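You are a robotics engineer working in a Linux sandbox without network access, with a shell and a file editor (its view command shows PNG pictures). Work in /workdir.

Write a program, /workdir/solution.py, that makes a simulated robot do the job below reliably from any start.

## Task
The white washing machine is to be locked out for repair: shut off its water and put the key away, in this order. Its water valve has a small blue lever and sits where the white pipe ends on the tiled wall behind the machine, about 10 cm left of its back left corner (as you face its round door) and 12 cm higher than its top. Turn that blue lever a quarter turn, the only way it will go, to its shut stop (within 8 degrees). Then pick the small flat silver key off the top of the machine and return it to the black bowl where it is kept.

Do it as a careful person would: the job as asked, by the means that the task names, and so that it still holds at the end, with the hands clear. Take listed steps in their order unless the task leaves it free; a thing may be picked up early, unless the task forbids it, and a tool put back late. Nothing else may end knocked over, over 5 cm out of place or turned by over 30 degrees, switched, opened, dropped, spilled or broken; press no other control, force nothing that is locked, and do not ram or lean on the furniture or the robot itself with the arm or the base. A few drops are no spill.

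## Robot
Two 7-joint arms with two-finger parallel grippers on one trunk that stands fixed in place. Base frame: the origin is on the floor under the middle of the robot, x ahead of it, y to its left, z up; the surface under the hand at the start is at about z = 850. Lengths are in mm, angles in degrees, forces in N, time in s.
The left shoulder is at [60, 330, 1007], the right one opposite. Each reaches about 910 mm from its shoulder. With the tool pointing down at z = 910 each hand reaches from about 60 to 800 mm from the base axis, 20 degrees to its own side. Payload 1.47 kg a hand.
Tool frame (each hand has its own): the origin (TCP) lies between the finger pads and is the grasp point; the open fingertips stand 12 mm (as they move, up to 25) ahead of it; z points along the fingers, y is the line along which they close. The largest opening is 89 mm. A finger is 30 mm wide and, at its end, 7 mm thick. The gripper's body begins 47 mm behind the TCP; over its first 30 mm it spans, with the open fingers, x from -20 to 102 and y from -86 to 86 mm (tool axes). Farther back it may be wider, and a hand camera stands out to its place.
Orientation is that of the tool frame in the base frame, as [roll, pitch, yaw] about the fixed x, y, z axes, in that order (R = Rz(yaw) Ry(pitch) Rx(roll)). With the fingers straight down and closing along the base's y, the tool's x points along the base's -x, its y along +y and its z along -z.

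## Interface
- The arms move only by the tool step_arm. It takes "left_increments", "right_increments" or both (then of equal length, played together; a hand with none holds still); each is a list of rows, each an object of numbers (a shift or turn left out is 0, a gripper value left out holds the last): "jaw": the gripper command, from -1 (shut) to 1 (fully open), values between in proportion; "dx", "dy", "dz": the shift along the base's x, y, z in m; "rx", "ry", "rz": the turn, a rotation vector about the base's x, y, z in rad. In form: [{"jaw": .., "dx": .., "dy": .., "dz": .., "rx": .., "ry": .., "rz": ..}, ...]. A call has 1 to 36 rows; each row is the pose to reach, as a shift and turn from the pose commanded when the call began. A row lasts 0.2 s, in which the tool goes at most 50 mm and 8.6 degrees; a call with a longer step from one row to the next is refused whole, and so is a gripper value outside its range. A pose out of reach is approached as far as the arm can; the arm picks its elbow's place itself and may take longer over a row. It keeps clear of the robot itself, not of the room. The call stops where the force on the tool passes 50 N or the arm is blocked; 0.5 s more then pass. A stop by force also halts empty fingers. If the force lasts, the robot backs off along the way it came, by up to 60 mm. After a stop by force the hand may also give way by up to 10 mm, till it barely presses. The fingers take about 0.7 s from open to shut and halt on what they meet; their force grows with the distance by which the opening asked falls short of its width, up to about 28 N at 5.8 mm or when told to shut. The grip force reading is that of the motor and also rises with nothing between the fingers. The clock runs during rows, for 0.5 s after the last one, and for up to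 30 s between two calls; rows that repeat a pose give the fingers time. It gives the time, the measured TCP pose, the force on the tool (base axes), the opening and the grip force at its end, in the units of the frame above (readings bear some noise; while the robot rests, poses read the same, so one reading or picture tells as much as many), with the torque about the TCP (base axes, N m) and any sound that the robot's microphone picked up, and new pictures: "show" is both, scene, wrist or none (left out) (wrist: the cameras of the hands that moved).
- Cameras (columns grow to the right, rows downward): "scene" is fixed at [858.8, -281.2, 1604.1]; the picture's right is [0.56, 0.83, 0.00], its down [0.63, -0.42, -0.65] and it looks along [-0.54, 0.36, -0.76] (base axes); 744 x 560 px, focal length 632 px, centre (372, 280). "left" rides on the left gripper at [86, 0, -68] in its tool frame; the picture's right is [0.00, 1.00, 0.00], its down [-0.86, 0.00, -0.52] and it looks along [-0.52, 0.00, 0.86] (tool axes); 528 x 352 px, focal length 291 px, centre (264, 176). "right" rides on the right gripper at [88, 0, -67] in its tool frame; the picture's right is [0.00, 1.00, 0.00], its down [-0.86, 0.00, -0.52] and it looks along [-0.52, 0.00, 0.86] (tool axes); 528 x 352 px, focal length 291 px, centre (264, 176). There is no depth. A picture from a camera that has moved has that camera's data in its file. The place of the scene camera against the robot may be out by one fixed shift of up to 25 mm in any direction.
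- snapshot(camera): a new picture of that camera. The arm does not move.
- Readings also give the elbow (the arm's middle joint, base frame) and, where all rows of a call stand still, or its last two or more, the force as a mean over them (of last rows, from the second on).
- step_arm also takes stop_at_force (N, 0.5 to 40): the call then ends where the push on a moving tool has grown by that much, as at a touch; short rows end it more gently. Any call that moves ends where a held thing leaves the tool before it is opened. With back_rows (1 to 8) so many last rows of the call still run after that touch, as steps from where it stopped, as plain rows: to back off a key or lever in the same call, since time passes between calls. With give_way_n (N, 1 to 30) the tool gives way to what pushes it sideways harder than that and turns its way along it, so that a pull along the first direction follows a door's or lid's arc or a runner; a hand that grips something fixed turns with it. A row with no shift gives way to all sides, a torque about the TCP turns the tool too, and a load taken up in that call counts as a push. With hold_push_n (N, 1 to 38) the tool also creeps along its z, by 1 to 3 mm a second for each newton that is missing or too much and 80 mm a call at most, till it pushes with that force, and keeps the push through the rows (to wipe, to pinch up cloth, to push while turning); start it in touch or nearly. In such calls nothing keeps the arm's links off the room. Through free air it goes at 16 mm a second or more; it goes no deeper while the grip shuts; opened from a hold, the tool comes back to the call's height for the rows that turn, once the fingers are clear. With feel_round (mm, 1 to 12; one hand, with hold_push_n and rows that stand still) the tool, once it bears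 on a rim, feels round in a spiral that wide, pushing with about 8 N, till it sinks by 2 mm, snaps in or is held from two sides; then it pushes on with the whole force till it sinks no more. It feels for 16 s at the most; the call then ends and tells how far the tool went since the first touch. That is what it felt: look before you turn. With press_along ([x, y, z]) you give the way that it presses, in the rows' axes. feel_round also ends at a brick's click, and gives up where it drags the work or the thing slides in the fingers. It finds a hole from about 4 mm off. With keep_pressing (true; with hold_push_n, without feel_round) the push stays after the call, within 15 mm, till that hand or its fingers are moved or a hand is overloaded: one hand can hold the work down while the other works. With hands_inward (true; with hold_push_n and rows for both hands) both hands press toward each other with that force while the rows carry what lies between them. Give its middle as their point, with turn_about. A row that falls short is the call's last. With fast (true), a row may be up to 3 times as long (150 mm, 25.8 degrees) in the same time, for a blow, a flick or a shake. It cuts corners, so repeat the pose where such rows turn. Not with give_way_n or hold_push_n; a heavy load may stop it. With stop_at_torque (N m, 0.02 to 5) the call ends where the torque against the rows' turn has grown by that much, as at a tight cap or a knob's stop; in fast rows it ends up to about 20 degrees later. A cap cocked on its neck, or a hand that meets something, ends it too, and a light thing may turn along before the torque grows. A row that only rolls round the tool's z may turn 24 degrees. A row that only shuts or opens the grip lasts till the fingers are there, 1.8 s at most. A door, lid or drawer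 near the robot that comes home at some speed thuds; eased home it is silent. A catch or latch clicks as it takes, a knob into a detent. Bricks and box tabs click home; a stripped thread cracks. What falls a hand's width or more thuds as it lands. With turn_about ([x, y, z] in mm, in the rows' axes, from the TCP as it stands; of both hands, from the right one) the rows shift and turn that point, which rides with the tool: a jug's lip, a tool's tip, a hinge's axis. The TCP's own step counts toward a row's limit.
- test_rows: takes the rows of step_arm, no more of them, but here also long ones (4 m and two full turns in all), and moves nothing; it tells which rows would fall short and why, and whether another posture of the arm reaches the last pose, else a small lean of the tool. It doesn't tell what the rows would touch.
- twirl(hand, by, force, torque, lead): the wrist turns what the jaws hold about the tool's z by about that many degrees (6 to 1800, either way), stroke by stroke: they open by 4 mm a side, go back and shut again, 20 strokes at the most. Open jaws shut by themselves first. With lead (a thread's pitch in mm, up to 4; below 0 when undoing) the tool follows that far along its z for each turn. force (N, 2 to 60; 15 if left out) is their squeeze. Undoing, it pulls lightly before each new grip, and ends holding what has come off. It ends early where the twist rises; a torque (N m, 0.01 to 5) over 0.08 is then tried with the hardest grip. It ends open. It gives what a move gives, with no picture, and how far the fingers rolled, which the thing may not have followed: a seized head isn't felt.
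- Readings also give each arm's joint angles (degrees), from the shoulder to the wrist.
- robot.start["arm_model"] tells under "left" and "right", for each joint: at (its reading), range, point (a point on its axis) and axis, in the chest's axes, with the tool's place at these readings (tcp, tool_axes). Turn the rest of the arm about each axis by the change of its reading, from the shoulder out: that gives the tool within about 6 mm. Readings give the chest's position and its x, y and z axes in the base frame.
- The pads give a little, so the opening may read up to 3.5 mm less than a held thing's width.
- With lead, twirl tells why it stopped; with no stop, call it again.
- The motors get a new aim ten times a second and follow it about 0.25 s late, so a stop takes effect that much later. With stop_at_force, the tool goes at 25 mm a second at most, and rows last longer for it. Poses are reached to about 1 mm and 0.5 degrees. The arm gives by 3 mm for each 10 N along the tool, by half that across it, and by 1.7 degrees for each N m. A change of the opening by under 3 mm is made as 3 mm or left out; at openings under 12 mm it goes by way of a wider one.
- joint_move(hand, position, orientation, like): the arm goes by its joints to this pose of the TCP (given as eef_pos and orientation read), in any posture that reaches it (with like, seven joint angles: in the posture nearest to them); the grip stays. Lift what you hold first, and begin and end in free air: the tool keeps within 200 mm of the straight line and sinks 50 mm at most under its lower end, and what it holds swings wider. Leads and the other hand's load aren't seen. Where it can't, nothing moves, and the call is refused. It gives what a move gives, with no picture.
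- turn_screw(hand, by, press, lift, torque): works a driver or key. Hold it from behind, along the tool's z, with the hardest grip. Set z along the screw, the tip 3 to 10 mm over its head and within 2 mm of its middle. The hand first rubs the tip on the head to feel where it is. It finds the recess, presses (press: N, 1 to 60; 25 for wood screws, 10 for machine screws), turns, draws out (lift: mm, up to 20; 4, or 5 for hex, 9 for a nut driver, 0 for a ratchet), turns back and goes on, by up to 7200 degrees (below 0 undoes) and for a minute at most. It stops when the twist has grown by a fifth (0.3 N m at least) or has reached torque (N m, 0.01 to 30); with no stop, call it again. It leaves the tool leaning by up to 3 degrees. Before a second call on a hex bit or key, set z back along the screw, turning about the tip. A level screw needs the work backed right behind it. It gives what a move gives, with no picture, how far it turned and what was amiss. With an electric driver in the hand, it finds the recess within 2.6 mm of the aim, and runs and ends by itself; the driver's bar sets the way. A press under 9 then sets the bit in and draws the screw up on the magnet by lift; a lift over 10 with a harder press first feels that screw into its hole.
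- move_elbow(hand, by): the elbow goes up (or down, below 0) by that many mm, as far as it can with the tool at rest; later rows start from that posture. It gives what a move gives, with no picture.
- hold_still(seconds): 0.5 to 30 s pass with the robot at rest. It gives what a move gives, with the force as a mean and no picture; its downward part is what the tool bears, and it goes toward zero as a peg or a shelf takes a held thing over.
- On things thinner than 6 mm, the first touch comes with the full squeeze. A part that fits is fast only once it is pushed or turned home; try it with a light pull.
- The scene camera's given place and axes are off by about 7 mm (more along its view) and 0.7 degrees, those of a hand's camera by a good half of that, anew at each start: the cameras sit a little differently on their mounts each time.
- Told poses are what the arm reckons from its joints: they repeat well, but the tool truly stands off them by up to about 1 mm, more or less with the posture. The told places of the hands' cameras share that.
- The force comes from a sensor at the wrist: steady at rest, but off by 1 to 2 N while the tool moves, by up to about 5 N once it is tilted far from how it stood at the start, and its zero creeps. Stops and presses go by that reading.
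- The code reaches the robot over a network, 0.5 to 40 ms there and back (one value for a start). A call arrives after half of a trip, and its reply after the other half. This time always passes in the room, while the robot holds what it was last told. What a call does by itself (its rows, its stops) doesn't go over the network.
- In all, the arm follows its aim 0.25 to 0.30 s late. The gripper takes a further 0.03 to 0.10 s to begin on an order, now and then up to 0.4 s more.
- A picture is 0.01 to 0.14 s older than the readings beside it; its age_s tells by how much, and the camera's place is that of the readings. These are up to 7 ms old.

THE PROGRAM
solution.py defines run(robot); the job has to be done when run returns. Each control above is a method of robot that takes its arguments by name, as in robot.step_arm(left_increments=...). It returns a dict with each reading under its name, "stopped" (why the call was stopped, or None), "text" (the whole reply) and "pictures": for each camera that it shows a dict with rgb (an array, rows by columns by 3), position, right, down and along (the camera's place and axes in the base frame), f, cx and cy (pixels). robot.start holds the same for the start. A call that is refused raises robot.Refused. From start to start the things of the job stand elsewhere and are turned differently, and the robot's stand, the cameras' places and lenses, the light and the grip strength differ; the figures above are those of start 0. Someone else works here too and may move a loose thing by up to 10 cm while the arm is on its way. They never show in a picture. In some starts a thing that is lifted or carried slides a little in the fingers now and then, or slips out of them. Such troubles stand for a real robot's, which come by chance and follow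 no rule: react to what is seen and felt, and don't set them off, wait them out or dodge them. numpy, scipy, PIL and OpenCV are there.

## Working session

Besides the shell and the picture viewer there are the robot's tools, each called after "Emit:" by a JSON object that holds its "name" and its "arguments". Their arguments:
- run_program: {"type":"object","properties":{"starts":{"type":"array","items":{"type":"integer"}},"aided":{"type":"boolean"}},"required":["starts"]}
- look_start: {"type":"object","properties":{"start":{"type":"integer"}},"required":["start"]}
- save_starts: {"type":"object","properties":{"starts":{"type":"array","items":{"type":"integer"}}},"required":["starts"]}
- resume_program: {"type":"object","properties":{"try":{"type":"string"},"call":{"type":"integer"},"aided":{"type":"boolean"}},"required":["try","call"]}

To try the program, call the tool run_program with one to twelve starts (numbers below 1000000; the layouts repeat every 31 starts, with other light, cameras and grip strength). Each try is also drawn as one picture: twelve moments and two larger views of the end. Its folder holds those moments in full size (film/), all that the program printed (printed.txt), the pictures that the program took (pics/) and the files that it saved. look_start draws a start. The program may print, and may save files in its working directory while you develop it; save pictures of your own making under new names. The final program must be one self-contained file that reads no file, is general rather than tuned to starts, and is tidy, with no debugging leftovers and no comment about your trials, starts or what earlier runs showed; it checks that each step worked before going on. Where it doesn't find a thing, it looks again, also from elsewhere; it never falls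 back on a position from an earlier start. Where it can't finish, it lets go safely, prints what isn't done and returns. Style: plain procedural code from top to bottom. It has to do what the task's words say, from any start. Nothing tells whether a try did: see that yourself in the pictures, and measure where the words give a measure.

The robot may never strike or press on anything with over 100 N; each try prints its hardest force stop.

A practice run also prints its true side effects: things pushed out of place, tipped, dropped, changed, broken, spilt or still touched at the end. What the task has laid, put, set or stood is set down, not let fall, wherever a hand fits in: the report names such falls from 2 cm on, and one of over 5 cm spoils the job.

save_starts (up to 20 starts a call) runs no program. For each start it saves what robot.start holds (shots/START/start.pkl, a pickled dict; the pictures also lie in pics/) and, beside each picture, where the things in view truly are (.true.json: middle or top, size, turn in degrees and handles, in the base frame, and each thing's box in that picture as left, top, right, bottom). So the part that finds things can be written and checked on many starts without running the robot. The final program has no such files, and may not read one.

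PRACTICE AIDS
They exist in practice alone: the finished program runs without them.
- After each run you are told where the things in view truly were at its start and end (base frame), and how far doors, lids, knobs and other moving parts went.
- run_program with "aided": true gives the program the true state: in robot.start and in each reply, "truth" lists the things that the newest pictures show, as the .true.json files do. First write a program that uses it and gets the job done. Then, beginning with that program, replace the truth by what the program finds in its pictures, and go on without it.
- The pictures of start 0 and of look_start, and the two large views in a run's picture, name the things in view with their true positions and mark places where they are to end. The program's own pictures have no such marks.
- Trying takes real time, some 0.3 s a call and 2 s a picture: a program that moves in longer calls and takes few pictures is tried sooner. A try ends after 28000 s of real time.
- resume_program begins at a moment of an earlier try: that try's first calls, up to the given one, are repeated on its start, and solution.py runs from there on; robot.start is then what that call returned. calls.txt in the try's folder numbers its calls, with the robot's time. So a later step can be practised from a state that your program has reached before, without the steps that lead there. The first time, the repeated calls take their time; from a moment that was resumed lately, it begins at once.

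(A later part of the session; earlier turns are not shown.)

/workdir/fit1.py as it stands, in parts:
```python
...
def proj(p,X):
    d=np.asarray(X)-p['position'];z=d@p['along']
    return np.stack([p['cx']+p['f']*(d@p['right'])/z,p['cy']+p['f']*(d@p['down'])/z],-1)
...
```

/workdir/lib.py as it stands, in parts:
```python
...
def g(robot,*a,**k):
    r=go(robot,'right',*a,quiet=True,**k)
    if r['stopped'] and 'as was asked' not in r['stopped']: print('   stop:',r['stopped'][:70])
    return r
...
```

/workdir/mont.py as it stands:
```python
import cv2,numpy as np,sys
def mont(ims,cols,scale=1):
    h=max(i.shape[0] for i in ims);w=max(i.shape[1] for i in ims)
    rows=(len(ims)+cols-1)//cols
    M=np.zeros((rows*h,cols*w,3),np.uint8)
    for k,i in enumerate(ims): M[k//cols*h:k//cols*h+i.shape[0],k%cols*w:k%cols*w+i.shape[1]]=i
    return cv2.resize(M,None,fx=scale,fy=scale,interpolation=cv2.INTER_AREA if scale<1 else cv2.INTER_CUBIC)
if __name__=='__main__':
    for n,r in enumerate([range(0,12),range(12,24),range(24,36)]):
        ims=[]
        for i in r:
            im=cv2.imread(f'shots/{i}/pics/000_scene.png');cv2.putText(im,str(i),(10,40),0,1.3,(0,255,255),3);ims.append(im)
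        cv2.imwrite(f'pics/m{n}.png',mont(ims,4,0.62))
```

View /workdir/pics/v.png

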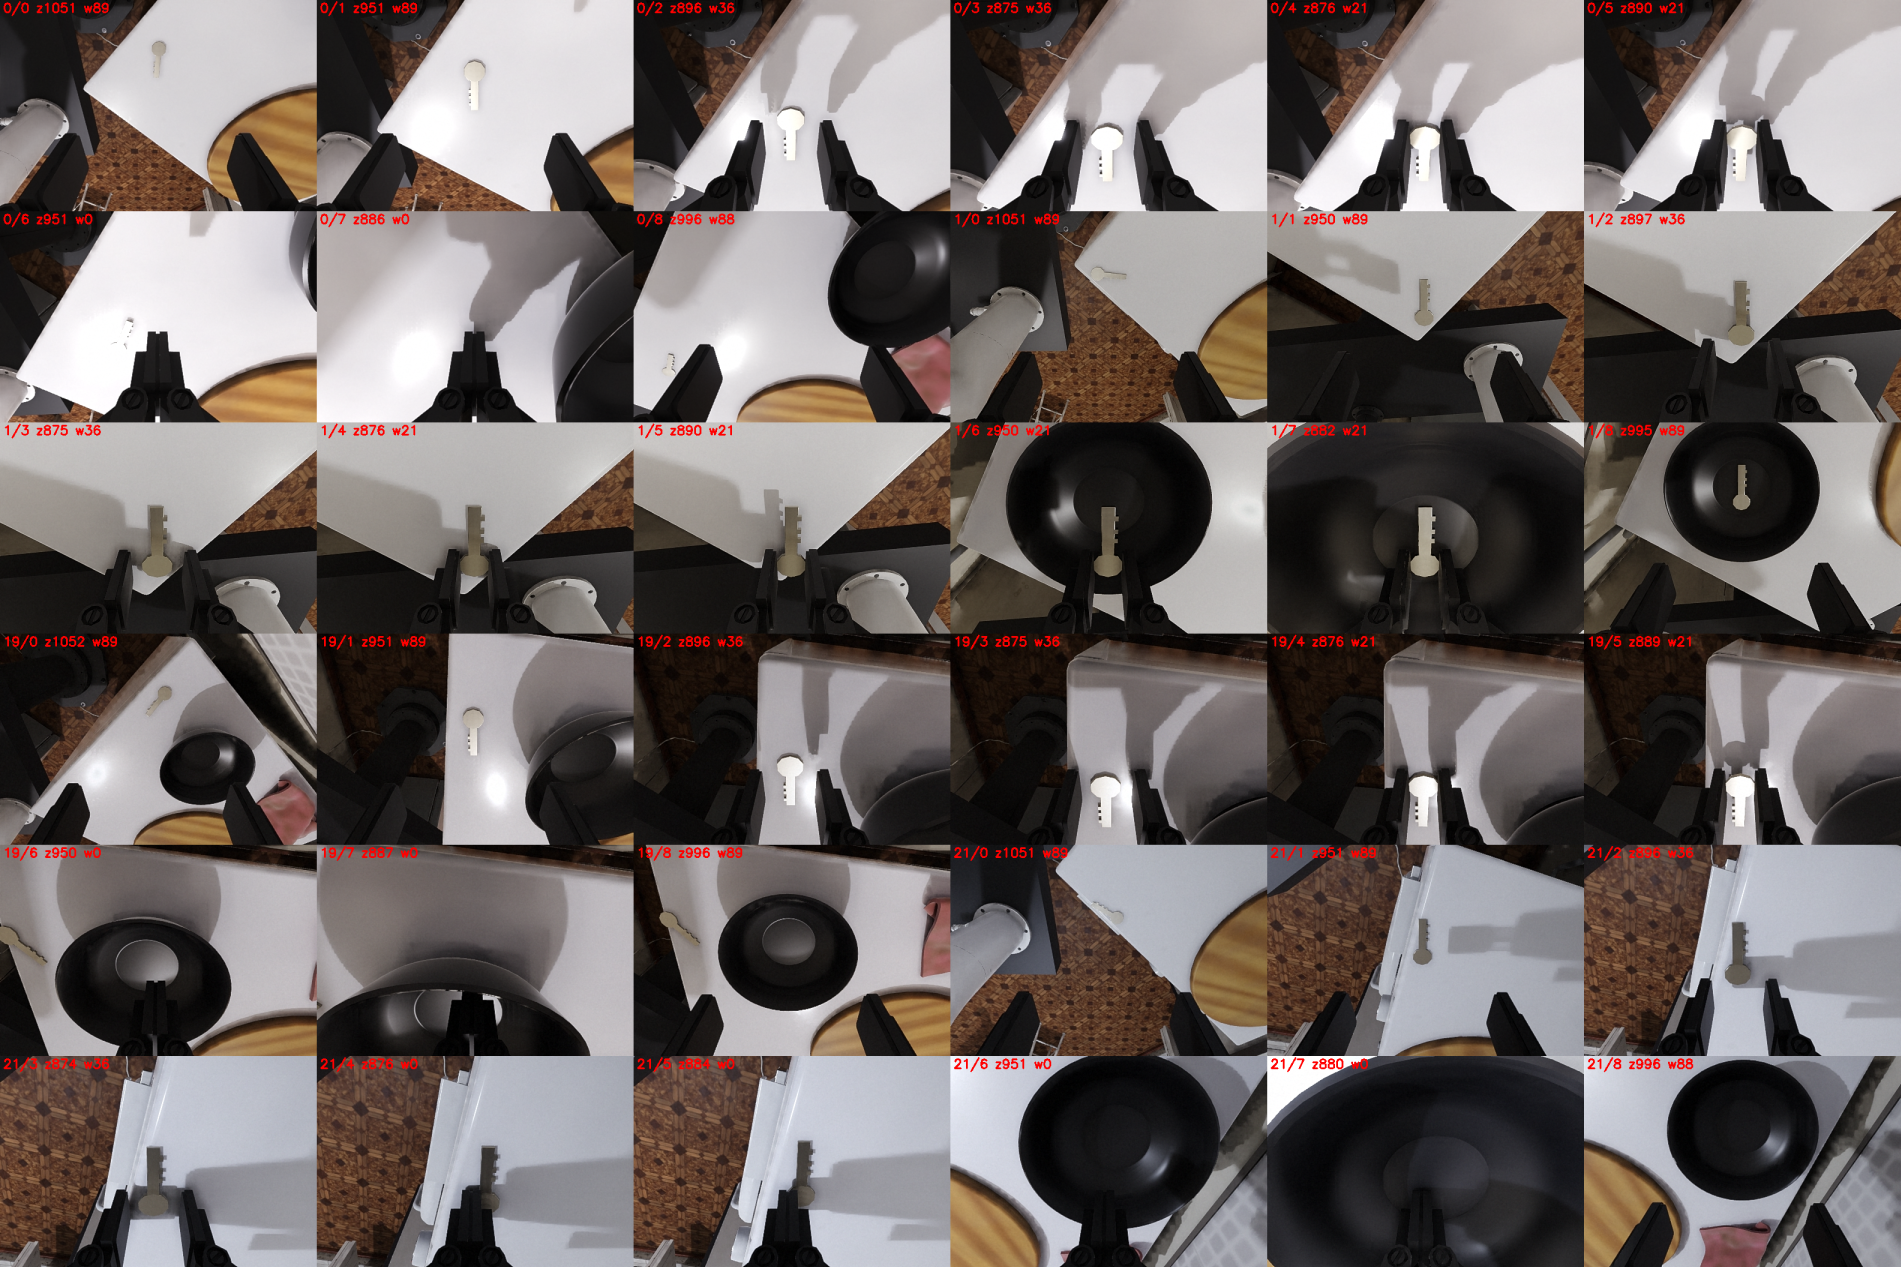

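```bash
cd /workdir && cat > vis.py <<'E'
import itertools

import cv2
import numpy as np
from scipy.optimize import least_squares, minimize
from scipy.ndimage import map_coordinates, maximum_filter
from scipy.spatial.transform import Rotation

UP = np.array([0.0, 0.0, 1.0])
TOP = 850.0
LEVER_Z = TOP + 120.0
KEY_THICK = 2.4
HEAD_AT, HEAD_R, BLADE_END, BLADE_HALF = -17.5, 10.4, 28.0, 4.0
BOWL_R, BOWL_H, BOWL_FLOOR = 74.0, 56.0, 7.0


def heading(degrees):
    return np.array([np.cos(np.radians(degrees)), np.sin(np.radians(degrees)), 0.0])


def project(pic, points):
    d = np.asarray(points) - pic["position"]
    depth = np.maximum(d @ pic["along"], 1e-3)
    return np.stack([pic["cx"] + pic["f"] * (d @ pic["right"]) / depth,
                     pic["cy"] + pic["f"] * (d @ pic["down"]) / depth], -1)


def on_level(pic, pixels, z):
    p = (np.asarray(pixels, float) - [pic["cx"], pic["cy"]]) / pic["f"]
    ray = pic["along"] + p[..., :1] * pic["right"] + p[..., 1:] * pic["down"]
    return pic["position"] + ray * (z - pic["position"][2]) / np.minimum(ray[..., 2:], -1e-3)


def plan_view(pic, z, centre, half, step):
    t = np.arange(-half, half + step / 2, step)
    x, y = np.meshgrid(centre[0] + t, centre[1] + t)
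    px = (project(pic, np.dstack([x, y, np.full_like(x, z)])) - 0.5).astype(np.float32)
    h, w = pic["rgb"].shape[:2]
    seen = (px[..., 0] > 1) & (px[..., 0] < w - 2) & (px[..., 1] > 1) & (px[..., 1] < h - 2)
    px = np.clip(px, -10, 2 * w)
    image = cv2.remap(pic["rgb"].astype(np.float32), px[..., 0], px[..., 1], cv2.INTER_LINEAR,
                      borderMode=cv2.BORDER_REPLICATE)
    return image, seen, np.array([x[0, 0], y[0, 0]])


def edge_field(image, seen, step, blur, floor):
    logs = cv2.GaussianBlur(np.log(image + 40), (0, 0), blur / step)
    gy, gx = np.gradient(logs, step, axis=(0, 1))
    power = (gx * gx + gy * gy).sum(2)
    return ((gx + 1j * gy) ** 2).sum(2) / (power + floor ** 2) * seen


def key_outline():
    """Points (complex, blade along +x), their normals, and the part that each belongs to."""
    ring = np.exp(1j * np.radians(np.linspace(35, 325, 26)))
    side = np.linspace(-5, BLADE_END - 1.5, 16)
    end = np.linspace(-2.5, 2.5, 4)
    points = np.r_[HEAD_AT + HEAD_R * ring, side + 1j * BLADE_HALF, side - 1j * BLADE_HALF, BLADE_END + 1j * end]
    normals = np.r_[ring, np.full(16, 1j), np.full(16, -1j), np.ones(4)]
    return points, normals


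def sample(array, points, corner, step):
    at = [(points.imag - corner[1]) / step, (points.real - corner[0]) / step]
    return map_coordinates(array, at, order=1, mode="nearest")


def find_key(pic, near, reach, z=TOP, dbg=False):
    step = 1.0
    image, seen, corner = plan_view(pic, z + KEY_THICK, near, reach + 35, step)
    field = edge_field(image, seen, step, 0.7, 0.03)
    points, normals = key_outline()
    t = np.arange(-13, 14)
    grid = t[None, :] + 1j * t[:, None]
    ring = np.exp(-(np.abs(grid) - HEAD_R) ** 2) * np.exp(2j * np.angle(grid))
    ring /= np.abs(ring).sum()
    heads = cv2.filter2D(field.real, -1, ring.real) + cv2.filter2D(field.imag, -1, ring.imag)
    rows, cols = np.nonzero((heads == maximum_filter(heads, 5)) & (heads > 0.12))
    order = np.argsort(-heads[rows, cols])[:150]
    if not len(order):
        return None
    head = corner[0] + cols[order] * step + 1j * (corner[1] + rows[order] * step)
    grey = np.log(image.mean(2) + 40)
    power = np.abs(field)
    inner = np.r_[HEAD_AT + 6 * np.exp(1j * np.arange(8) * np.pi / 4), np.linspace(HEAD_AT, 24, 10)]
    outer = points + 6 * normals

    def rate(centre, turn):
        centre, turn = centre[..., None], np.exp(1j * turn)[..., None]
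        match = (sample(field, centre + turn * points, corner, step) * np.conj(turn * normals) ** 2).real
        return np.minimum(match[..., :26].mean(-1), match[..., 26:].mean(-1)) * 0.5 + match.mean(-1) * 0.5

    turns = np.radians(np.arange(0, 360, 3))
    scores = rate(head[:, None] - HEAD_AT * np.exp(1j * turns), turns[None, :])
    found = []
    for i in np.argsort(-scores.max(1))[:6]:
        turn = turns[scores[i].argmax()]
        centre = head[i] - HEAD_AT * np.exp(1j * turn)
        x0 = np.array([centre.real, centre.imag, turn * 20])
        fit = minimize(lambda v: -rate(np.array(v[0] + 1j * v[1]), np.array(v[2] / 20)), x0, method="Nelder-Mead",
                       options=dict(initial_simplex=x0 + np.vstack([np.zeros(3), np.eye(3)]), xatol=0.05, fatol=1e-3))
        centre, turn = fit.x[0] + 1j * fit.x[1], fit.x[2] / 20
        e = np.exp(1j * turn)
        found.append(dict(at=np.array([centre.real, centre.imag, z]), yaw=np.degrees(turn), score=-fit.fun,
                          inner=sample(power, centre + e * inner, corner, step).mean(),
                          outer=sample(power, centre + e * outer, corner, step).mean(),
                          gi=np.median(sample(image.mean(2), centre + e * inner, corner, step)),
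                          go=np.median(sample(image.mean(2), centre + e * outer, corner, step))))
    found.sort(key=lambda k: -k["score"])
    return found
E
cat > data.py <<'E'
import pickle,json,glob,numpy as np,cv2
def arr(p): return {k:(np.array(v,float) if k in('position','right','down','along') else v) for k,v in p.items()}
def shots(cams=('scene','left','right'),n=40):
    for i in range(n):
        s=pickle.load(open(f'shots/{i}/start.pkl','rb'));T={}
        for c in ('scene','left','right'):
            for t in json.load(open(f'shots/{i}/pics/000_{c}.true.json'))['things']: T.setdefault(t['name'],t)
        for c in cams: yield f'{i}{c[0]}',arr(s['pictures'][c]),T
def views():
    for s in (0,1,19,21):
        for i in range(9):
            p,r,t=pickle.load(open(f'runs/005_start{s}/a{i}.pkl','rb'))
            yield f'v{s}/{i}',arr(p),{x['name']:x for x in t}
def load(f):
    p=json.load(open(f[:-4]+'.json'));p['rgb']=cv2.imread(f)[...,::-1].copy();return arr(p)
E
cat > tk.py <<'E'
import time,itertools,numpy as np,vis,data
for name,p,T in itertools.chain(data.shots(('scene','right')),data.views()):
    if 'door key' not in T: continue
    K=T['door key'];c=np.array(K['centre']);t=time.time()
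    F=vis.find_key(p,[450,-100],350,z=round(c[2]-1))
    if not F: print(name,'none');continue
    good=[f for f in F if np.linalg.norm(f['at'][:2]-c[:2])<35 and abs((f['yaw']-K['yaw']+180)%360-180)<15]
    bad=[f for f in F if np.linalg.norm(f['at'][:2]-c[:2])>=35 or abs((f['yaw']-K['yaw']+180)%360-180)>=15]
    s=lambda f:'%.2f in %.2f out %.2f g %3.0f/%3.0f'%(f['score'],f['inner'],f['outer'],f['gi'],f['go'])
    print('%-6s'%name,(s(good[0])+' d %5.1f %5.1f a %4.1f'%(*(good[0]['at']-c)[:2],(good[0]['yaw']-K['yaw']+180)%360-180)) if good else 'MISS'+' '*50,'|',s(bad[0]) if bad else '','%.1fs'%(time.time()-t))
E
python3 tk.py
```

```text
0s     0.81 in 0.52 out 0.05 g 112/196 d   3.1 -10.9 a  0.4 | 0.54 in 0.68 out 0.70 g  86/ 60 0.3s
0r     0.82 in 0.11 out 0.10 g 149/215 d  -9.0  -0.2 a -0.1 | 0.52 in 0.86 out 0.46 g  61/100 0.3s
1s     0.70 in 0.16 out 0.14 g 147/204 d  20.2   7.8 a  0.1 | 0.55 in 0.48 out 0.66 g  94/ 75 0.3s
1r     MISS                                                   | 0.57 in 0.52 out 0.65 g  40/ 83 0.3s
2s     0.81 in 0.15 out 0.11 g 115/180 d  -0.4  14.6 a  0.9 | 0.60 in 0.31 out 0.63 g  53/ 37 0.3s
2r     MISS                                                   | 0.62 in 0.56 out 0.62 g  29/ 88 0.3s
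3s     0.75 in 0.14 out 0.13 g 133/185 d   2.0 -11.7 a -0.5 | 0.53 in 0.54 out 0.57 g  53/ 35 0.3s
3r     0.68 in 0.13 out 0.13 g 134/156 d  -6.2  -4.5 a  0.4 | 0.56 in 0.64 out 0.61 g  67/ 51 0.3s
4s     0.76 in 0.06 out 0.13 g 106/185 d  -3.9  -0.4 a  0.2 | 0.56 in 0.67 out 0.28 g  88/ 86 0.3s
4r     0.77 in 0.24 out 0.04 g 119/191 d   6.2  -4.1 a -0.2 | 0.56 in 0.79 out 0.63 g  43/101 0.3s
5s     0.75 in 0.19 out 0.08 g 133/203 d  -8.2  -0.8 a -0.4 | 0.59 in 0.88 out 0.49 g 143/107 0.3s
5r     0.79 in 0.23 out 0.04 g 114/183 d  -1.6   2.2 a -0.4 | 0.61 in 0.45 out 0.65 g  35/ 63 0.3s
6s     0.72 in 0.18 out 0.11 g 156/205 d  14.6  -4.6 a -2.2 | 0.54 in 0.54 out 0.64 g  57/ 92 0.3s
6r     MISS                                                   | 0.55 in 0.55 out 0.50 g  53/110 0.3s
7s     0.70 in 0.17 out 0.08 g 115/181 d -22.6  16.0 a -0.3 | 0.53 in 0.51 out 0.55 g  92/ 93 0.3s
7r     0.67 in 0.21 out 0.15 g 142/190 d  -0.2  -5.8 a  1.5 | 0.53 in 0.74 out 0.55 g  32/ 21 0.3s
8s     0.78 in 0.18 out 0.03 g 167/222 d  16.0 -12.1 a  1.4 | 0.57 in 0.93 out 0.77 g  75/114 0.3s
8r     0.76 in 0.13 out 0.06 g 174/235 d   0.3   4.6 a  1.9 | 0.55 in 0.59 out 0.63 g  33/ 56 0.3s
9s     0.71 in 0.19 out 0.15 g 118/174 d  20.2  12.6 a  0.5 | 0.55 in 0.45 out 0.62 g  84/ 55 0.3s
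9r     MISS                                                   | 0.62 in 0.48 out 0.68 g  35/ 69 0.3s
10s    0.73 in 0.09 out 0.12 g 146/196 d   3.6 -16.6 a -0.2 | 0.63 in 0.42 out 0.63 g  87/ 46 0.3s
10r    0.83 in 0.05 out 0.09 g 146/212 d  -3.1   0.4 a -0.0 | 0.55 in 0.70 out 0.61 g 114/129 0.3s
11s    0.67 in 0.12 out 0.19 g 168/250 d -16.2  20.8 a  2.1 | 0.58 in 0.49 out 0.68 g 103/ 88 0.3s
11r    0.76 in 0.17 out 0.13 g 133/206 d  -4.2  -0.8 a  0.7 | 0.59 in 0.69 out 0.64 g  31/ 91 0.3s
12s    0.77 in 0.21 out 0.05 g 156/228 d   0.7   5.1 a  0.5 | 0.53 in 0.68 out 0.61 g  32/ 46 0.3s
12r    0.82 in 0.05 out 0.07 g 159/223 d   0.9   1.1 a  0.8 | 0.62 in 0.34 out 0.68 g  48/ 93 0.3s
13s    0.67 in 0.06 out 0.07 g 160/221 d   0.1  16.8 a -1.0 | 0.51 in 0.66 out 0.67 g  86/ 67 0.3s
13r    0.82 in 0.10 out 0.11 g 165/234 d   0.2   1.8 a -0.7 | 0.55 in 0.62 out 0.64 g  99/146 0.3s
14s    0.69 in 0.07 out 0.14 g 127/196 d  -5.9 -14.6 a  1.8 | 0.49 in 0.66 out 0.68 g  40/ 54 0.3s
14r    0.78 in 0.15 out 0.10 g 135/210 d   2.5   0.1 a -0.8 | 0.55 in 0.59 out 0.43 g  18/ 42 0.3s
15s    0.80 in 0.12 out 0.13 g 140/236 d  16.9  -1.5 a -0.4 | 0.54 in 0.59 out 0.60 g  94/100 0.3s
15r    0.83 in 0.25 out 0.04 g 131/210 d  -5.5  -2.9 a -0.7 | 0.62 in 0.41 out 0.63 g  40/ 71 0.3s
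16s    0.82 in 0.40 out 0.03 g 107/212 d  11.5   1.1 a  1.1 | 0.59 in 0.55 out 0.58 g  33/ 23 0.3s
16r    0.85 in 0.10 out 0.05 g 147/213 d   3.4   2.4 a  1.4 | 0.54 in 0.82 out 0.61 g  53/117 0.3s
17s    0.77 in 0.09 out 0.07 g 158/227 d  15.3  -4.6 a -0.3 | 0.60 in 0.58 out 0.58 g  99/130 0.3s
17r    0.83 in 0.02 out 0.07 g 162/231 d   1.2   1.6 a -0.6 | 0.52 in 0.58 out 0.67 g  66/ 38 0.3s
18s    0.78 in 0.11 out 0.08 g 148/202 d  -3.2 -14.3 a  0.5 | 0.57 in 0.65 out 0.64 g  57/126 0.3s
18r    0.62 in 0.17 out 0.09 g 167/199 d   8.5   5.0 a  0.4 | 0.55 in 0.81 out 0.59 g  48/111 0.3s
19s    0.87 in 0.17 out 0.08 g 100/165 d  15.1   1.2 a -0.5 | 0.57 in 0.41 out 0.73 g  65/ 46 0.3s
19r    0.77 in 0.33 out 0.05 g 103/166 d   8.3   2.5 a -0.1 | 0.51 in 0.71 out 0.37 g  78/125 0.3s
20s    0.80 in 0.15 out 0.17 g 120/195 d  -3.9 -19.0 a -0.2 | 0.49 in 0.67 out 0.36 g  77/107 0.3s
20r    0.56 in 0.22 out 0.21 g 169/195 d   2.4  -3.0 a -0.2 | 0.62 in 0.35 out 0.67 g  39/ 67 0.3s
21s    0.71 in 0.15 out 0.37 g 112/185 d  21.4  -6.0 a  0.6 | 0.56 in 0.68 out 0.52 g  18/ 38 0.3s
21r    MISS                                                   | 0.55 in 0.77 out 0.56 g  26/ 98 0.3s
22s    0.67 in 0.12 out 0.23 g 139/218 d -13.5  19.4 a  1.3 | 0.58 in 0.67 out 0.52 g  31/ 85 0.3s
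22r    MISS                                                   | 0.59 in 0.48 out 0.79 g  33/ 70 0.3s
23s    0.77 in 0.07 out 0.11 g 130/199 d   4.9 -14.5 a  0.3 | 0.53 in 0.37 out 0.50 g  35/ 69 0.3s
23r    0.86 in 0.18 out 0.06 g 151/232 d   3.2   1.8 a -0.4 | 0.60 in 0.44 out 0.64 g  46/ 89 0.3s
24s    0.80 in 0.17 out 0.10 g 138/200 d -19.1   4.1 a  0.4 | 0.54 in 0.63 out 0.74 g  40/ 79 0.3s
24r    0.83 in 0.05 out 0.10 g 131/196 d   9.0   3.2 a -0.9 | 0.53 in 0.41 out 0.66 g 128/ 58 0.3s
25s    0.75 in 0.19 out 0.03 g 173/221 d  -6.1 -17.7 a  0.6 | 0.56 in 0.77 out 0.60 g 111/133 0.3s
25r    MISS                                                   | 0.54 in 0.85 out 0.66 g  39/105 0.3s
26s    0.74 in 0.14 out 0.08 g 166/225 d   3.4   9.4 a -0.7 | 0.54 in 0.60 out 0.64 g  28/ 48 0.3s
26r    MISS                                                   | 0.54 in 0.77 out 0.69 g  68/ 85 0.3s
27s    0.76 in 0.27 out 0.04 g 111/214 d -11.5   8.2 a -0.9 | 0.52 in 0.91 out 0.72 g  25/ 49 0.3s
27r    0.83 in 0.27 out 0.10 g 118/179 d   5.0  -1.9 a  1.7 | 0.60 in 0.51 out 0.79 g  32/ 57 0.3s
28s    0.72 in 0.05 out 0.08 g 143/211 d   3.2 -13.6 a  1.3 | 0.56 in 0.52 out 0.52 g  19/ 31 0.3s
28r    0.69 in 0.15 out 0.05 g 159/222 d   3.4  -1.0 a  1.2 | 0.54 in 0.87 out 0.61 g  65/138 0.3s
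29s    0.69 in 0.15 out 0.07 g 151/191 d   2.2 -14.1 a  1.5 | 0.59 in 0.36 out 0.57 g  80/ 57 0.3s
29r    0.85 in 0.15 out 0.05 g 157/229 d   8.4   4.6 a  0.6 | 0.57 in 0.40 out 0.76 g  51/ 96 0.3s
30s    0.77 in 0.08 out 0.10 g 154/230 d   1.6   5.3 a -0.2 | 0.58 in 0.66 out 0.39 g  30/158 0.3s
30r    0.78 in 0.06 out 0.07 g 137/202 d  -4.6   1.1 a -0.5 | 0.54 in 0.79 out 0.48 g 120/ 93 0.3s
31s    0.73 in 0.07 out 0.08 g 105/170 d  -0.5  -1.2 a -0.6 | 0.52 in 0.54 out 0.64 g  64/ 30 0.3s
31r    0.73 in 0.07 out 0.09 g 141/200 d  -0.1  -4.6 a  0.2 | 0.56 in 0.69 out 0.70 g  81/131 0.3s
32s    0.68 in 0.15 out 0.12 g 135/209 d -12.6  23.9 a -0.7 | 0.52 in 0.46 out 0.77 g  94/ 76 0.3s
32r    MISS                                                   | 0.57 in 0.48 out 0.59 g  35/ 69 0.3s
33s    0.75 in 0.08 out 0.08 g 124/189 d -14.5  12.4 a -0.3 | 0.59 in 0.68 out 0.39 g  21/139 0.3s
33r    0.71 in 0.05 out 0.09 g 118/176 d  -3.0  -0.8 a -0.0 | 0.52 in 0.65 out 0.59 g  48/ 61 0.3s
34s    0.75 in 0.08 out 0.05 g 151/216 d   9.8  15.4 a -0.0 | 0.52 in 0.59 out 0.48 g  96/113 0.3s
34r    MISS                                                   | 0.58 in 0.79 out 0.56 g  55/125 0.3s
35s    0.73 in 0.09 out 0.10 g 132/192 d   6.2  -6.4 a  0.2 | 0.52 in 0.34 out 0.50 g  51/ 55 0.3s
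35r    0.69 in 0.20 out 0.07 g 165/231 d   6.7   3.7 a  0.1 | 0.58 in 0.83 out 0.58 g  69/140 0.3s
36s    0.72 in 0.08 out 0.07 g 141/212 d  19.2   9.3 a  0.7 | 0.55 in 0.70 out 0.59 g  14/ 42 0.3s
36r    0.82 in 0.04 out 0.07 g 153/218 d   0.3   0.1 a -0.3 | 0.58 in 0.55 out 0.61 g 120/ 91 0.3s
37s    0.69 in 0.36 out 0.06 g 132/195 d  -4.2  11.8 a  0.8 | 0.61 in 0.53 out 0.54 g  28/ 56 0.3s
37r    0.68 in 0.33 out 0.13 g 151/184 d  -0.8   2.4 a -0.5 | 0.52 in 0.63 out 0.64 g  74/112 0.3s
38s    0.73 in 0.26 out 0.04 g 133/194 d -15.8   5.7 a  0.0 | 0.56 in 0.63 out 0.80 g 120/ 81 0.3s
38r    0.60 in 0.16 out 0.17 g 124/188 d   3.9  -5.0 a  1.2 | 0.53 in 0.59 out 0.68 g 102/ 48 0.3s
39s    0.72 in 0.04 out 0.11 g 154/236 d  -1.6  11.8 a  0.1 | 0.53 in 0.66 out 0.65 g  33/ 51 0.3s
39r    0.87 in 0.23 out 0.03 g 118/198 d   2.1  -2.3 a -0.6 | 0.62 in 0.29 out 0.66 g  35/ 70 0.3s
v0/0   0.56 in 0.15 out 0.15 g 165/207 d  -0.0  10.1 a  0.7 | 0.57 in 0.65 out 0.47 g  28/ 49 0.3s
v0/1   0.54 in 0.16 out 0.15 g 219/227 d   0.8  10.4 a -1.0 | 0.63 in 0.55 out 0.19 g  21/ 34 0.3s
v0/2   0.72 in 0.04 out 0.22 g 254/220 d   0.4   7.4 a -0.2 | 0.53 in 0.72 out 0.78 g  69/ 73 0.3s
v0/3   0.67 in 0.02 out 0.33 g 255/225 d   0.2   6.4 a  0.1 | 0.55 in 0.60 out 0.54 g  30/188 0.3s
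v0/4   0.67 in 0.14 out 0.65 g 254/208 d   0.7   6.2 a -0.9 | 0.53 in 0.65 out 0.51 g  22/ 29 0.3s
v0/5   0.66 in 0.25 out 0.64 g 247/185 d   0.5   6.1 a -0.2 | 0.52 in 0.36 out 0.71 g  25/174 0.3s
v0/6   MISS                                                   | 0.52 in 0.34 out 0.73 g  51/106 0.3s
v0/7   MISS                                                   | 0.56 in 0.59 out 0.35 g  12/ 22 0.3s
v0/8   MISS                                                   | 0.50 in 0.39 out 0.28 g  20/ 34 0.3s
v1/0   0.55 in 0.09 out 0.25 g 174/173 d   0.1   1.9 a -0.4 | 0.48 in 0.62 out 0.70 g  70/ 57 0.3s
v1/1   0.75 in 0.11 out 0.22 g 130/174 d   1.5   3.8 a  0.1 | 0.49 in 0.33 out 0.42 g  21/ 47 0.3s
v1/2   0.68 in 0.16 out 0.35 g 118/172 d   1.0   3.0 a  1.9 | 0.53 in 0.61 out 0.43 g  16/ 26 0.3s
v1/3   0.71 in 0.13 out 0.48 g 112/140 d   0.9   2.7 a  1.7 | 0.54 in 0.74 out 0.40 g  49/103 0.3s
v1/4   0.65 in 0.37 out 0.49 g  93/123 d   0.7   2.6 a  0.9 | 0.48 in 0.68 out 0.63 g  24/ 90 0.3s
v1/5   0.62 in 0.36 out 0.55 g  99/114 d  -0.6   1.3 a -0.0 | 0.49 in 0.59 out 0.27 g  19/ 28 0.3s
v1/6   0.86 in 0.38 out 0.41 g  98/ 13 d   0.3   2.4 a -1.9 | 0.52 in 0.58 out 0.67 g   6/ 19 0.3s
v1/7   0.85 in 0.30 out 0.63 g 160/ 23 d   0.3   2.3 a -0.7 | 0.58 in 0.62 out 0.53 g  16/ 21 0.3s
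v1/8   0.88 in 0.23 out 0.38 g 122/ 23 d   1.1   2.7 a -0.5 | 0.61 in 0.84 out 0.49 g  58/ 85 0.3s
v19/0  0.65 in 0.15 out 0.20 g 129/172 d  -1.4  -5.6 a  1.6 | 0.54 in 0.85 out 0.68 g  76/ 71 0.3s
v19/1  0.68 in 0.19 out 0.29 g 185/185 d  -7.2  -4.6 a  0.1 | 0.59 in 0.57 out 0.45 g  53/ 30 0.3s
v19/2  0.77 in 0.10 out 0.39 g 241/175 d  -8.5  -6.2 a  0.7 | 0.50 in 0.62 out 0.57 g  31/ 50 0.3s
v19/3  0.71 in 0.13 out 0.44 g 241/176 d  -9.1  -6.8 a  1.2 | 0.60 in 0.59 out 0.66 g  30/ 52 0.3s
v19/4  0.74 in 0.14 out 0.61 g 249/158 d  -8.8  -7.5 a  1.1 | 0.51 in 0.58 out 0.36 g  12/ 20 0.3s
v19/5  0.74 in 0.05 out 0.60 g 254/175 d  -8.2  -5.8 a  1.0 | 0.53 in 0.39 out 0.62 g  21/192 0.3s
v19/6  0.55 in 0.13 out 0.52 g 113/117 d -10.2  -3.1 a -2.3 | 0.62 in 0.38 out 0.61 g 174/ 21 0.3s
v19/7  MISS                                                   | 0.47 in 0.76 out 0.62 g  21/ 45 0.3s
v19/8  0.61 in 0.08 out 0.61 g 119/118 d  -9.8  -3.0 a -0.7 | 0.61 in 0.90 out 0.44 g  53/124 0.3s
v21/0  MISS                                                   | 0.50 in 0.88 out 0.62 g  77/ 89 0.3s
v21/1  0.84 in 0.11 out 0.25 g 100/181 d   2.2  -3.4 a -1.3 | 0.66 in 0.47 out 0.26 g   9/ 20 0.3s
v21/2  0.79 in 0.12 out 0.40 g  88/193 d   2.0  -3.7 a -1.1 | 0.50 in 0.34 out 0.76 g 200/ 68 0.3s
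v21/3  0.75 in 0.17 out 0.57 g  92/191 d   1.5  -3.5 a -1.6 | 0.53 in 0.46 out 0.73 g  21/ 90 0.3s
v21/4  MISS                                                   | 0.56 in 0.59 out 0.39 g  10/ 16 0.3s
v21/5  0.58 in 0.51 out 0.35 g  65/198 d   1.5  -3.4 a  0.0 | 0.50 in 0.79 out 0.61 g 129/ 69 0.3s
v21/6  MISS                                                   | 0.60 in 0.85 out 0.56 g  79/ 38 0.3s
v21/7  MISS                                                   | 0.56 in 0.56 out 0.57 g  17/ 24 0.3s
v21/8  MISS                                                   | 0.58 in 0.67 out 0.66 g  27/ 84 0.3s
```

```bash
cd /workdir && python3 - <<'E'
s=open('vis.py').read()
s=s[:s.index('def edge_field')]
s+='''def edge_field(image, seen, step, blur):
    """Edges as complex numbers of length 0 to 1 at twice their normal's angle, whichever side is brighter."""
    logs = cv2.GaussianBlur(np.log(image + 40), (0, 0), blur / step)
    gy, gx = np.gradient(logs, step, axis=(0, 1))
    power = (gx * gx + gy * gy).sum(2)
    grain = np.percentile(power[seen], 15)
    return ((gx + 1j * gy) ** 2).sum(2) / (power + max(GRAIN * grain, FLOOR ** 2)) * seen

GRAIN, FLOOR = 20, 0.015

def ring_scores(field, radius, step):
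    t = np.arange(-int(radius / step) - 3, int(radius / step) + 4)
    grid = t[None, :] + 1j * t[:, None]
    ring = np.exp(-(np.abs(grid) - radius / step) ** 2 + 2j * np.angle(grid))
    ring /= np.abs(ring).sum()
    return (cv2.filter2D(field.real, -1, ring.real, borderType=cv2.BORDER_CONSTANT)
            + cv2.filter2D(field.imag, -1, ring.imag, borderType=cv2.BORDER_CONSTANT))


def peaks(scores, allowed, count, corner, step):
    rows, cols = np.nonzero((scores == maximum_filter(scores, 5)) & (scores > 0.1) & allowed)
    best = np.argsort(-scores[rows, cols])[:count]
    return corner + step * (cols[best] + 1j * rows[best])


def sample(array, points, corner, step):
    at = (points - corner) / step
    return map_coordinates(array, [at.imag, at.real], order=1, mode="nearest")


def climb(rate, start):
    simplex = np.array(start) + np.vstack([np.zeros(len(start)), np.eye(len(start))])
    fit = minimize(lambda v: -rate(v), start, method="Nelder-Mead",
                   options=dict(initial_simplex=simplex, xatol=0.05, fatol=1e-3))
    return -fit.fun, fit.x


def find_key(pic, near, reach, z=TOP):
    image, seen, corner = plan_view(pic, z + KEY_THICK, near, reach + 30, 1.0)
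    if seen.sum() < 2000:
        return None
    field = edge_field(image, seen, 1.0, 0.7)
    clutter = np.abs(field) + ~seen
    ring = np.exp(1j * np.radians(np.linspace(35, 325, 26)))
    side = np.linspace(-5, BLADE_END - 1.5, 16)
    outline = np.r_[HEAD_AT + HEAD_R * ring, side + 1j * BLADE_HALF, side - 1j * BLADE_HALF,
                    BLADE_END + 1j * np.linspace(-2.5, 2.5, 4)]
    normals = np.r_[ring, np.full(16, 1j), np.full(16, -1j), np.ones(4)]
    plain = np.r_[HEAD_AT + 5 * ring[::2], np.linspace(HEAD_AT, 23, 12), (outline + 7 * normals)[::2]]

    def rate(centre, yaw):
        centre, turn = np.asarray(centre)[..., None], np.exp(1j * np.radians(yaw))[..., None]
        match = (sample(field, centre + turn * outline, corner, 1.0) * np.conj(turn * normals) ** 2).real
        weaker_part = np.minimum(match[..., :26].mean(-1), match[..., 26:].mean(-1))
        return (weaker_part + match.mean(-1)) / 2 - 0.7 * sample(clutter, centre + turn * plain, corner, 1.0).mean(-1)

    bright = cv2.blur(image.mean(2), (11, 11)) > 0.25 * np.percentile(pic["rgb"], 95)
    heads = peaks(ring_scores(field, HEAD_R, 1.0) - 0.3 * cv2.blur(clutter, (11, 11)), bright, 80, corner, 1.0)
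    if not len(heads):
        return None
    yaws = np.arange(0.0, 360.0, 3.0)
    centres = heads[:, None] - HEAD_AT * np.exp(1j * np.radians(yaws))
    scores = rate(centres, yaws[None, :])
    fits = []
    for i in np.argsort(-scores.max(1))[:4]:
        j = scores[i].argmax()
        fits.append(climb(lambda v: rate(v[0] + 1j * v[1], 3 * v[2]), [centres[i, j].real, centres[i, j].imag, yaws[j] / 3]))
    fits.sort(key=lambda f: -f[0])
    return [dict(at=np.array([v[0], v[1], z]), yaw=3 * v[2], score=s) for s, v in fits]


def find_bowl(pic, near, reach):
    image, seen, corner = plan_view(pic, TOP + BOWL_H, near, reach + BOWL_R + 10, 2.0)
    if seen.sum() < 2000:
        return None
    grey = image.mean(2)
    dark = (grey < 0.42 * np.percentile(pic["rgb"], 95)).astype(np.float32)
    soft = cv2.GaussianBlur(np.log(grey + 20), (0, 0), 0.8)
    gy, gx = np.gradient(soft)
    field = (gx + 1j * gy) / np.sqrt(gx * gx + gy * gy + 0.06 ** 2) * seen
    ring = np.exp(1j * np.radians(np.arange(0, 360, 4)))
    scores = ring_scores(field * field / np.maximum(np.abs(field), 1e-6), BOWL_R, 2.0)
    fits = []
    for c in peaks(scores, cv2.blur(dark, (45, 45)) > 0.7, 8, corner, 2.0):
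        def rate(v):
            outward = sample(field, v[0] + 1j * v[1] + v[2] * ring, corner, 2.0) * np.conj(ring)
            return (np.maximum(outward.real, 0) - np.abs(outward.imag)).mean() - ((v[2] - BOWL_R) / 20) ** 2
        fits.append(climb(rate, [c.real, c.imag, BOWL_R]))
    fits.sort(key=lambda f: -f[0])
    return [dict(at=np.array([v[0], v[1], TOP]), r=v[2], score=s) for s, v in fits]
'''
s=s.replace("return image, seen, np.array([x[0, 0], y[0, 0]])","return image, seen, x[0, 0] + 1j * y[0, 0]")
open('vis.py','w').write(s)
E
cat > tk.py <<'E'
import time,itertools,numpy as np,vis,data,sys
D=[d for d in itertools.chain(data.shots(('scene','right')),data.views()) if 'door key' in d[2]]
for G,FL in ((20,.015),(10,.012),(40,.02),(0,.03)):
  vis.GRAIN,vis.FLOOR=G,FL;g={};b={}
  for name,p,T in D:
    K=T['door key'];c=np.array(K['centre'])
    F=vis.find_key(p,[430,-100],400,z=round(c[2]-1)) or []
    ok=lambda f:np.linalg.norm(f['at'][:2]-c[:2])<35 and abs((f['yaw']-K['yaw']+180)%360-180)<15
    g[name]=max([f['score'] for f in F if ok(f)],default=0);b[name]=max([f['score'] for f in F if not ok(f)],default=0)
  print(G,FL,'good low:',' '.join('%s %.2f'%x for x in sorted(g.items(),key=lambda x:x[1])[:30]))
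  print('   bad high:',' '.join('%s %.2f'%x for x in sorted(b.items(),key=lambda x:-x[1])[:8]))
E
cat > tb.py <<'E'
import time,itertools,numpy as np,vis,data,sys
out=[]
for name,p,T in itertools.chain(data.shots(('scene','right')),data.views()):
    c=np.array(T['black bowl']['centre']) if 'black bowl' in T else np.array([9e3,0,0])
    F=vis.find_bowl(p,[430,-100],400) or []
    good=[f for f in F if np.linalg.norm(f['at'][:2]-c[:2])<40];bad=[f['score'] for f in F if np.linalg.norm(f['at'][:2]-c[:2])>=40]
    out.append('%-5s '%name+('%.2f r%.0f %3.0f %3.0f'%(good[0]['score'],good[0]['r'],*(good[0]['at']-c)[:2]) if good else 'MISS' if c[0]<5e3 else 'none')+' |%.2f'%max(bad,default=0))
for i in range(0,len(out),4): print('    '.join('%-30s'%o for o in out[i:i+4]))
E
python3 tb.py & python3 tk.py > /tmp/tk.txt; wait; cat /tmp/tk.txt
```

```text
0s    0.95 r74   3  -7 |0.13      0r    0.91 r73  -8   1 |0.06      1s    0.94 r74  21   8 |0.12      1r    0.77 r74  -3  -3 |0.09  
2s    0.95 r74  -3  17 |0.14      2r    0.91 r74  -2   2 |0.00      3s    0.84 r74   8 -12 |0.01      3r    0.88 r72 -10  -4 |0.08  
4s    0.92 r74  -4   1 |-0.07     4r    0.88 r73   8  -4 |0.17      5s    0.94 r75  -7   1 |0.00      5r    0.79 r74  -6   1 |0.09  
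6s    0.80 r74  19  -4 |0.21      6r    0.83 r71 -13  -1 |0.09      7s    0.91 r74 -19  17 |0.15      7r    0.88 r74   3  -4 |0.02  
8s    0.92 r75  17  -8 |0.17      8r    0.89 r72  -6   5 |0.14      9s    0.91 r76  22  21 |0.15      9r    0.88 r73   1  -0 |0.14  
10s   0.83 r72   4 -17 |0.15      10r   0.83 r71  -7  -1 |0.22      11s   0.94 r74 -16  20 |0.23      11r   0.78 r74  -7   1 |0.20  
12s   0.95 r75   1   8 |0.19      12r   0.88 r72  -3  -0 |0.02      13s   0.94 r75   3  17 |0.09      13r   0.91 r73  -1   2 |0.04  
14s   0.72 r74  -5 -10 |0.22      14r   0.93 r73   1  -1 |0.11      15s   0.87 r73  17  -1 |0.16      15r   0.88 r72  -7  -3 |0.13  
16s   0.81 r73  13   1 |0.17      16r   0.91 r73   3   3 |0.16      17s   0.93 r73  11  -2 |0.08      17r   0.88 r72  -3   1 |0.12  
18s   0.73 r71  -5 -17 |0.07      18r   0.93 r73   6  -2 |0.00      19s   0.96 r74  14   2 |0.09      19r   0.87 r75  15   2 |0.16  
20s   0.76 r73  -4 -18 |0.26      20r   0.88 r73   2  -6 |0.00      21s   0.77 r74  15  -4 |0.21      21r   0.89 r73   7  -3 |0.00  
22s   0.80 r72 -14  18 |0.17      22r   0.92 r74  -2  -1 |0.00      23s   0.70 r73   6 -14 |0.22      23r   0.93 r74   4   1 |0.20  
24s   0.80 r74 -17   5 |0.01      24r   0.91 r72   7  -2 |0.15      25s   0.94 r74  -3 -17 |0.00      25r   0.88 r75   7   5 |0.00  
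26s   0.81 r73  10   8 |0.16      26r   0.93 r74  -0  -2 |0.02      27s   0.89 r74 -12  15 |0.11      27r   0.87 r72   1  -0 |0.15  
28s   0.92 r74   4 -10 |0.18      28r   0.87 r73   4   1 |0.18      29s   0.80 r72   2 -17 |0.10      29r   0.94 r74   8   5 |0.00  
30s   0.82 r72   3   4 |0.01      30r   0.90 r74  -3   3 |0.01      31s   0.86 r73   0  -2 |0.06      31r   0.90 r73   1  -2 |0.06  
32s   0.82 r74 -11  26 |0.06      32r   0.87 r73  -4   2 |0.15      33s   0.94 r74 -15  13 |-0.09     33r   0.89 r72  -5  -2 |0.10  
34s   0.80 r73   9  15 |0.07      34r   0.73 r73  -3   1 |0.18      35s   0.94 r73   3  -6 |0.21      35r   0.91 r73   7   5 |0.00  
36s   0.81 r74  22  15 |0.15      36r   0.89 r73  -1   1 |0.09      37s   0.76 r74   0  15 |0.07      37r   0.76 r74   2   4 |0.01  
38s   0.94 r74 -18   3 |-0.02     38r   0.85 r74   7  -4 |0.00      39s   0.94 r74  -1  17 |0.21      39r   0.88 r73   2  -0 |0.11  
v0/0  MISS |0.15                  v0/1  MISS |0.17                  v0/2  MISS |0.14                  v0/3  MISS |0.00              
v0/4  MISS |0.00                  v0/5  MISS |0.13                  v0/6  0.13 r74 -11  19 |0.16      v0/7  0.13 r74  -2  24 |0.10  
v0/8  0.43 r72   1   7 |0.11      v1/0  MISS |0.15                  v1/1  MISS |0.16                  v1/2  MISS |0.12              
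v1/3  MISS |0.00                  v1/4  MISS |0.00                  v1/5  MISS |0.11                  v1/6  0.69 r72   0   3 |0.10  
v1/7  0.13 r74  -8  -4 |0.00      v1/8  0.83 r73  -0   2 |0.00      v19/0 0.83 r75  -0  -7 |0.17      v19/1 0.29 r75  -6  -2 |0.13  
v19/2 MISS |0.13                  v19/3 MISS |0.00                  v19/4 MISS |0.00                  v19/5 MISS |0.10              
v19/6 0.75 r76  -7  -6 |0.02      v19/7 0.29 r72  -2  -1 |0.03      v19/8 0.94 r76  -7  -3 |-0.04     v21/0 MISS |0.06              
v21/1 MISS |0.08                  v21/2 MISS |0.11                  v21/3 MISS |0.00                  v21/4 MISS |0.00              
v21/5 MISS |0.00                  v21/6 0.74 r72   2  -3 |0.00      v21/7 0.17 r74   4  -6 |0.00      v21/8 0.94 r74   2  -4 |-0.01 
20 0.015 good low: 1r 0.00 2r 0.00 21r 0.00 22r 0.00 32r 0.00 v0/7 0.00 v19/7 0.00 v21/4 0.00 v21/6 0.00 v21/7 0.00 v21/8 0.00 v0/6 0.20 v21/5 0.21 v0/5 0.25 v19/6 0.26 v21/0 0.26 9r 0.29 v1/5 0.29 v1/4 0.30 26r 0.31 v0/8 0.32 v0/4 0.34 v19/8 0.36 20r 0.38 6r 0.39 25r 0.39 34r 0.40 v19/4 0.42 v19/5 0.45 v21/3 0.45
   bad high: 25s 0.35 26r 0.35 v0/2 0.35 v21/6 0.30 v19/4 0.30 v19/2 0.30 13s 0.30 35r 0.29
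10 0.012 good low: 1r 0.00 2r 0.00 21r 0.00 22r 0.00 32r 0.00 v0/7 0.00 v19/7 0.00 v21/4 0.00 v21/6 0.00 v21/7 0.00 v21/8 0.00 v21/5 0.16 v19/6 0.22 v1/5 0.23 v0/6 0.23 v0/5 0.23 v21/0 0.24 v1/4 0.26 v0/8 0.29 26r 0.31 9r 0.32 v0/4 0.33 20r 0.33 v19/8 0.35 6r 0.36 34r 0.38 25r 0.38 v21/3 0.40 v1/3 0.42 v19/4 0.42
   bad high: v0/2 0.34 25s 0.33 26r 0.32 29s 0.31 16s 0.31 27r 0.29 v19/4 0.29 v19/2 0.28
40 0.02 good low: 1r 0.00 2r 0.00 9r 0.00 21r 0.00 22r 0.00 32r 0.00 v0/6 0.00 v0/7 0.00 v19/7 0.00 v21/4 0.00 v21/6 0.00 v21/7 0.00 v21/8 0.00 v21/5 0.25 v21/0 0.26 v0/5 0.27 v19/6 0.28 26r 0.28 v0/8 0.33 v0/4 0.34 v1/5 0.34 v1/4 0.35 v19/8 0.36 25r 0.37 6r 0.38 34r 0.39 20r 0.42 v19/4 0.43 v19/5 0.43 v1/0 0.44
   bad high: 25s 0.36 26r 0.35 v0/2 0.35 v21/6 0.33 v19/6 0.32 32r 0.32 24s 0.32 6r 0.31
0 0.03 good low: 1r 0.00 2r 0.00 21r 0.00 22r 0.00 32r 0.00 v0/6 0.00 v0/7 0.00 v19/7 0.00 v21/4 0.00 v21/6 0.00 v21/7 0.00 v21/8 0.00 v21/0 0.27 v19/6 0.27 v21/5 0.27 v0/5 0.28 9r 0.30 26r 0.30 v0/8 0.31 v1/5 0.32 25r 0.32 v0/4 0.33 v1/4 0.34 v19/8 0.37 34r 0.38 6r 0.38 20r 0.42 v19/4 0.42 v19/5 0.45 v1/0 0.45
   bad high: 26r 0.35 25s 0.35 32r 0.35 12r 0.33 23r 0.33 v0/2 0.33 9s 0.32 6r 0.32
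```

```bash
cd /workdir && cat > tk2.py <<'E'
import itertools,numpy as np,vis,data,cv2
from mont import mont
D={d[0]:d for d in itertools.chain(data.shots(('scene','right')),data.views())}
ims=[]
def crop(p,c,z,t):
    im,_,_=vis.plan_view(p,z,c,50,.4);im=im.astype(np.uint8)[::-1,:,::-1].copy();cv2.putText(im,t,(3,16),0,.55,(0,0,255),2);return im
for n in '1r 2r 21r 22r 32r 9r 26r 20r v21/0 v0/6 v0/8 v19/8'.split():
    _,p,T=D[n];ims.append(crop(p,T['door key']['centre'],852,n))
for n in '25s 26r v0/2 v21/6 13s 35r'.split():
    _,p,T=D[n];c=np.array(T['door key']['centre']);F=[f for f in vis.find_key(p,[430,-100],400) if np.linalg.norm(f['at']-c)>35]
    ims.append(crop(p,F[0]['at'],852,'bad '+n+' %.2f %.0f %.0f'%(F[0]['score'],*F[0]['at'][:2])))
cv2.imwrite('pics/v.png',mont(ims,6))
print(sorted(round(vis.find_key(p,[430,-100],400)[0]['score'],2) for n,p,T in D.values() if n.endswith('s')))
E
python3 tk2.py
```

```text
[np.float64(0.49), np.float64(0.51), np.float64(0.53), np.float64(0.53), np.float64(0.55), np.float64(0.55), np.float64(0.56), np.float64(0.57), np.float64(0.57), np.float64(0.59), np.float64(0.6), np.float64(0.61), np.float64(0.61), np.float64(0.61), np.float64(0.61), np.float64(0.61), np.float64(0.61), np.float64(0.62), np.float64(0.62), np.float64(0.62), np.float64(0.63), np.float64(0.64), np.float64(0.64), np.float64(0.64), np.float64(0.65), np.float64(0.66), np.float64(0.66), np.float64(0.66), np.float64(0.67), np.float64(0.68), np.float64(0.68), np.float64(0.69), np.float64(0.69), np.float64(0.69), np.float64(0.69), np.float64(0.7), np.float64(0.71), np.float64(0.72), np.float64(0.73), np.float64(0.8)]
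```

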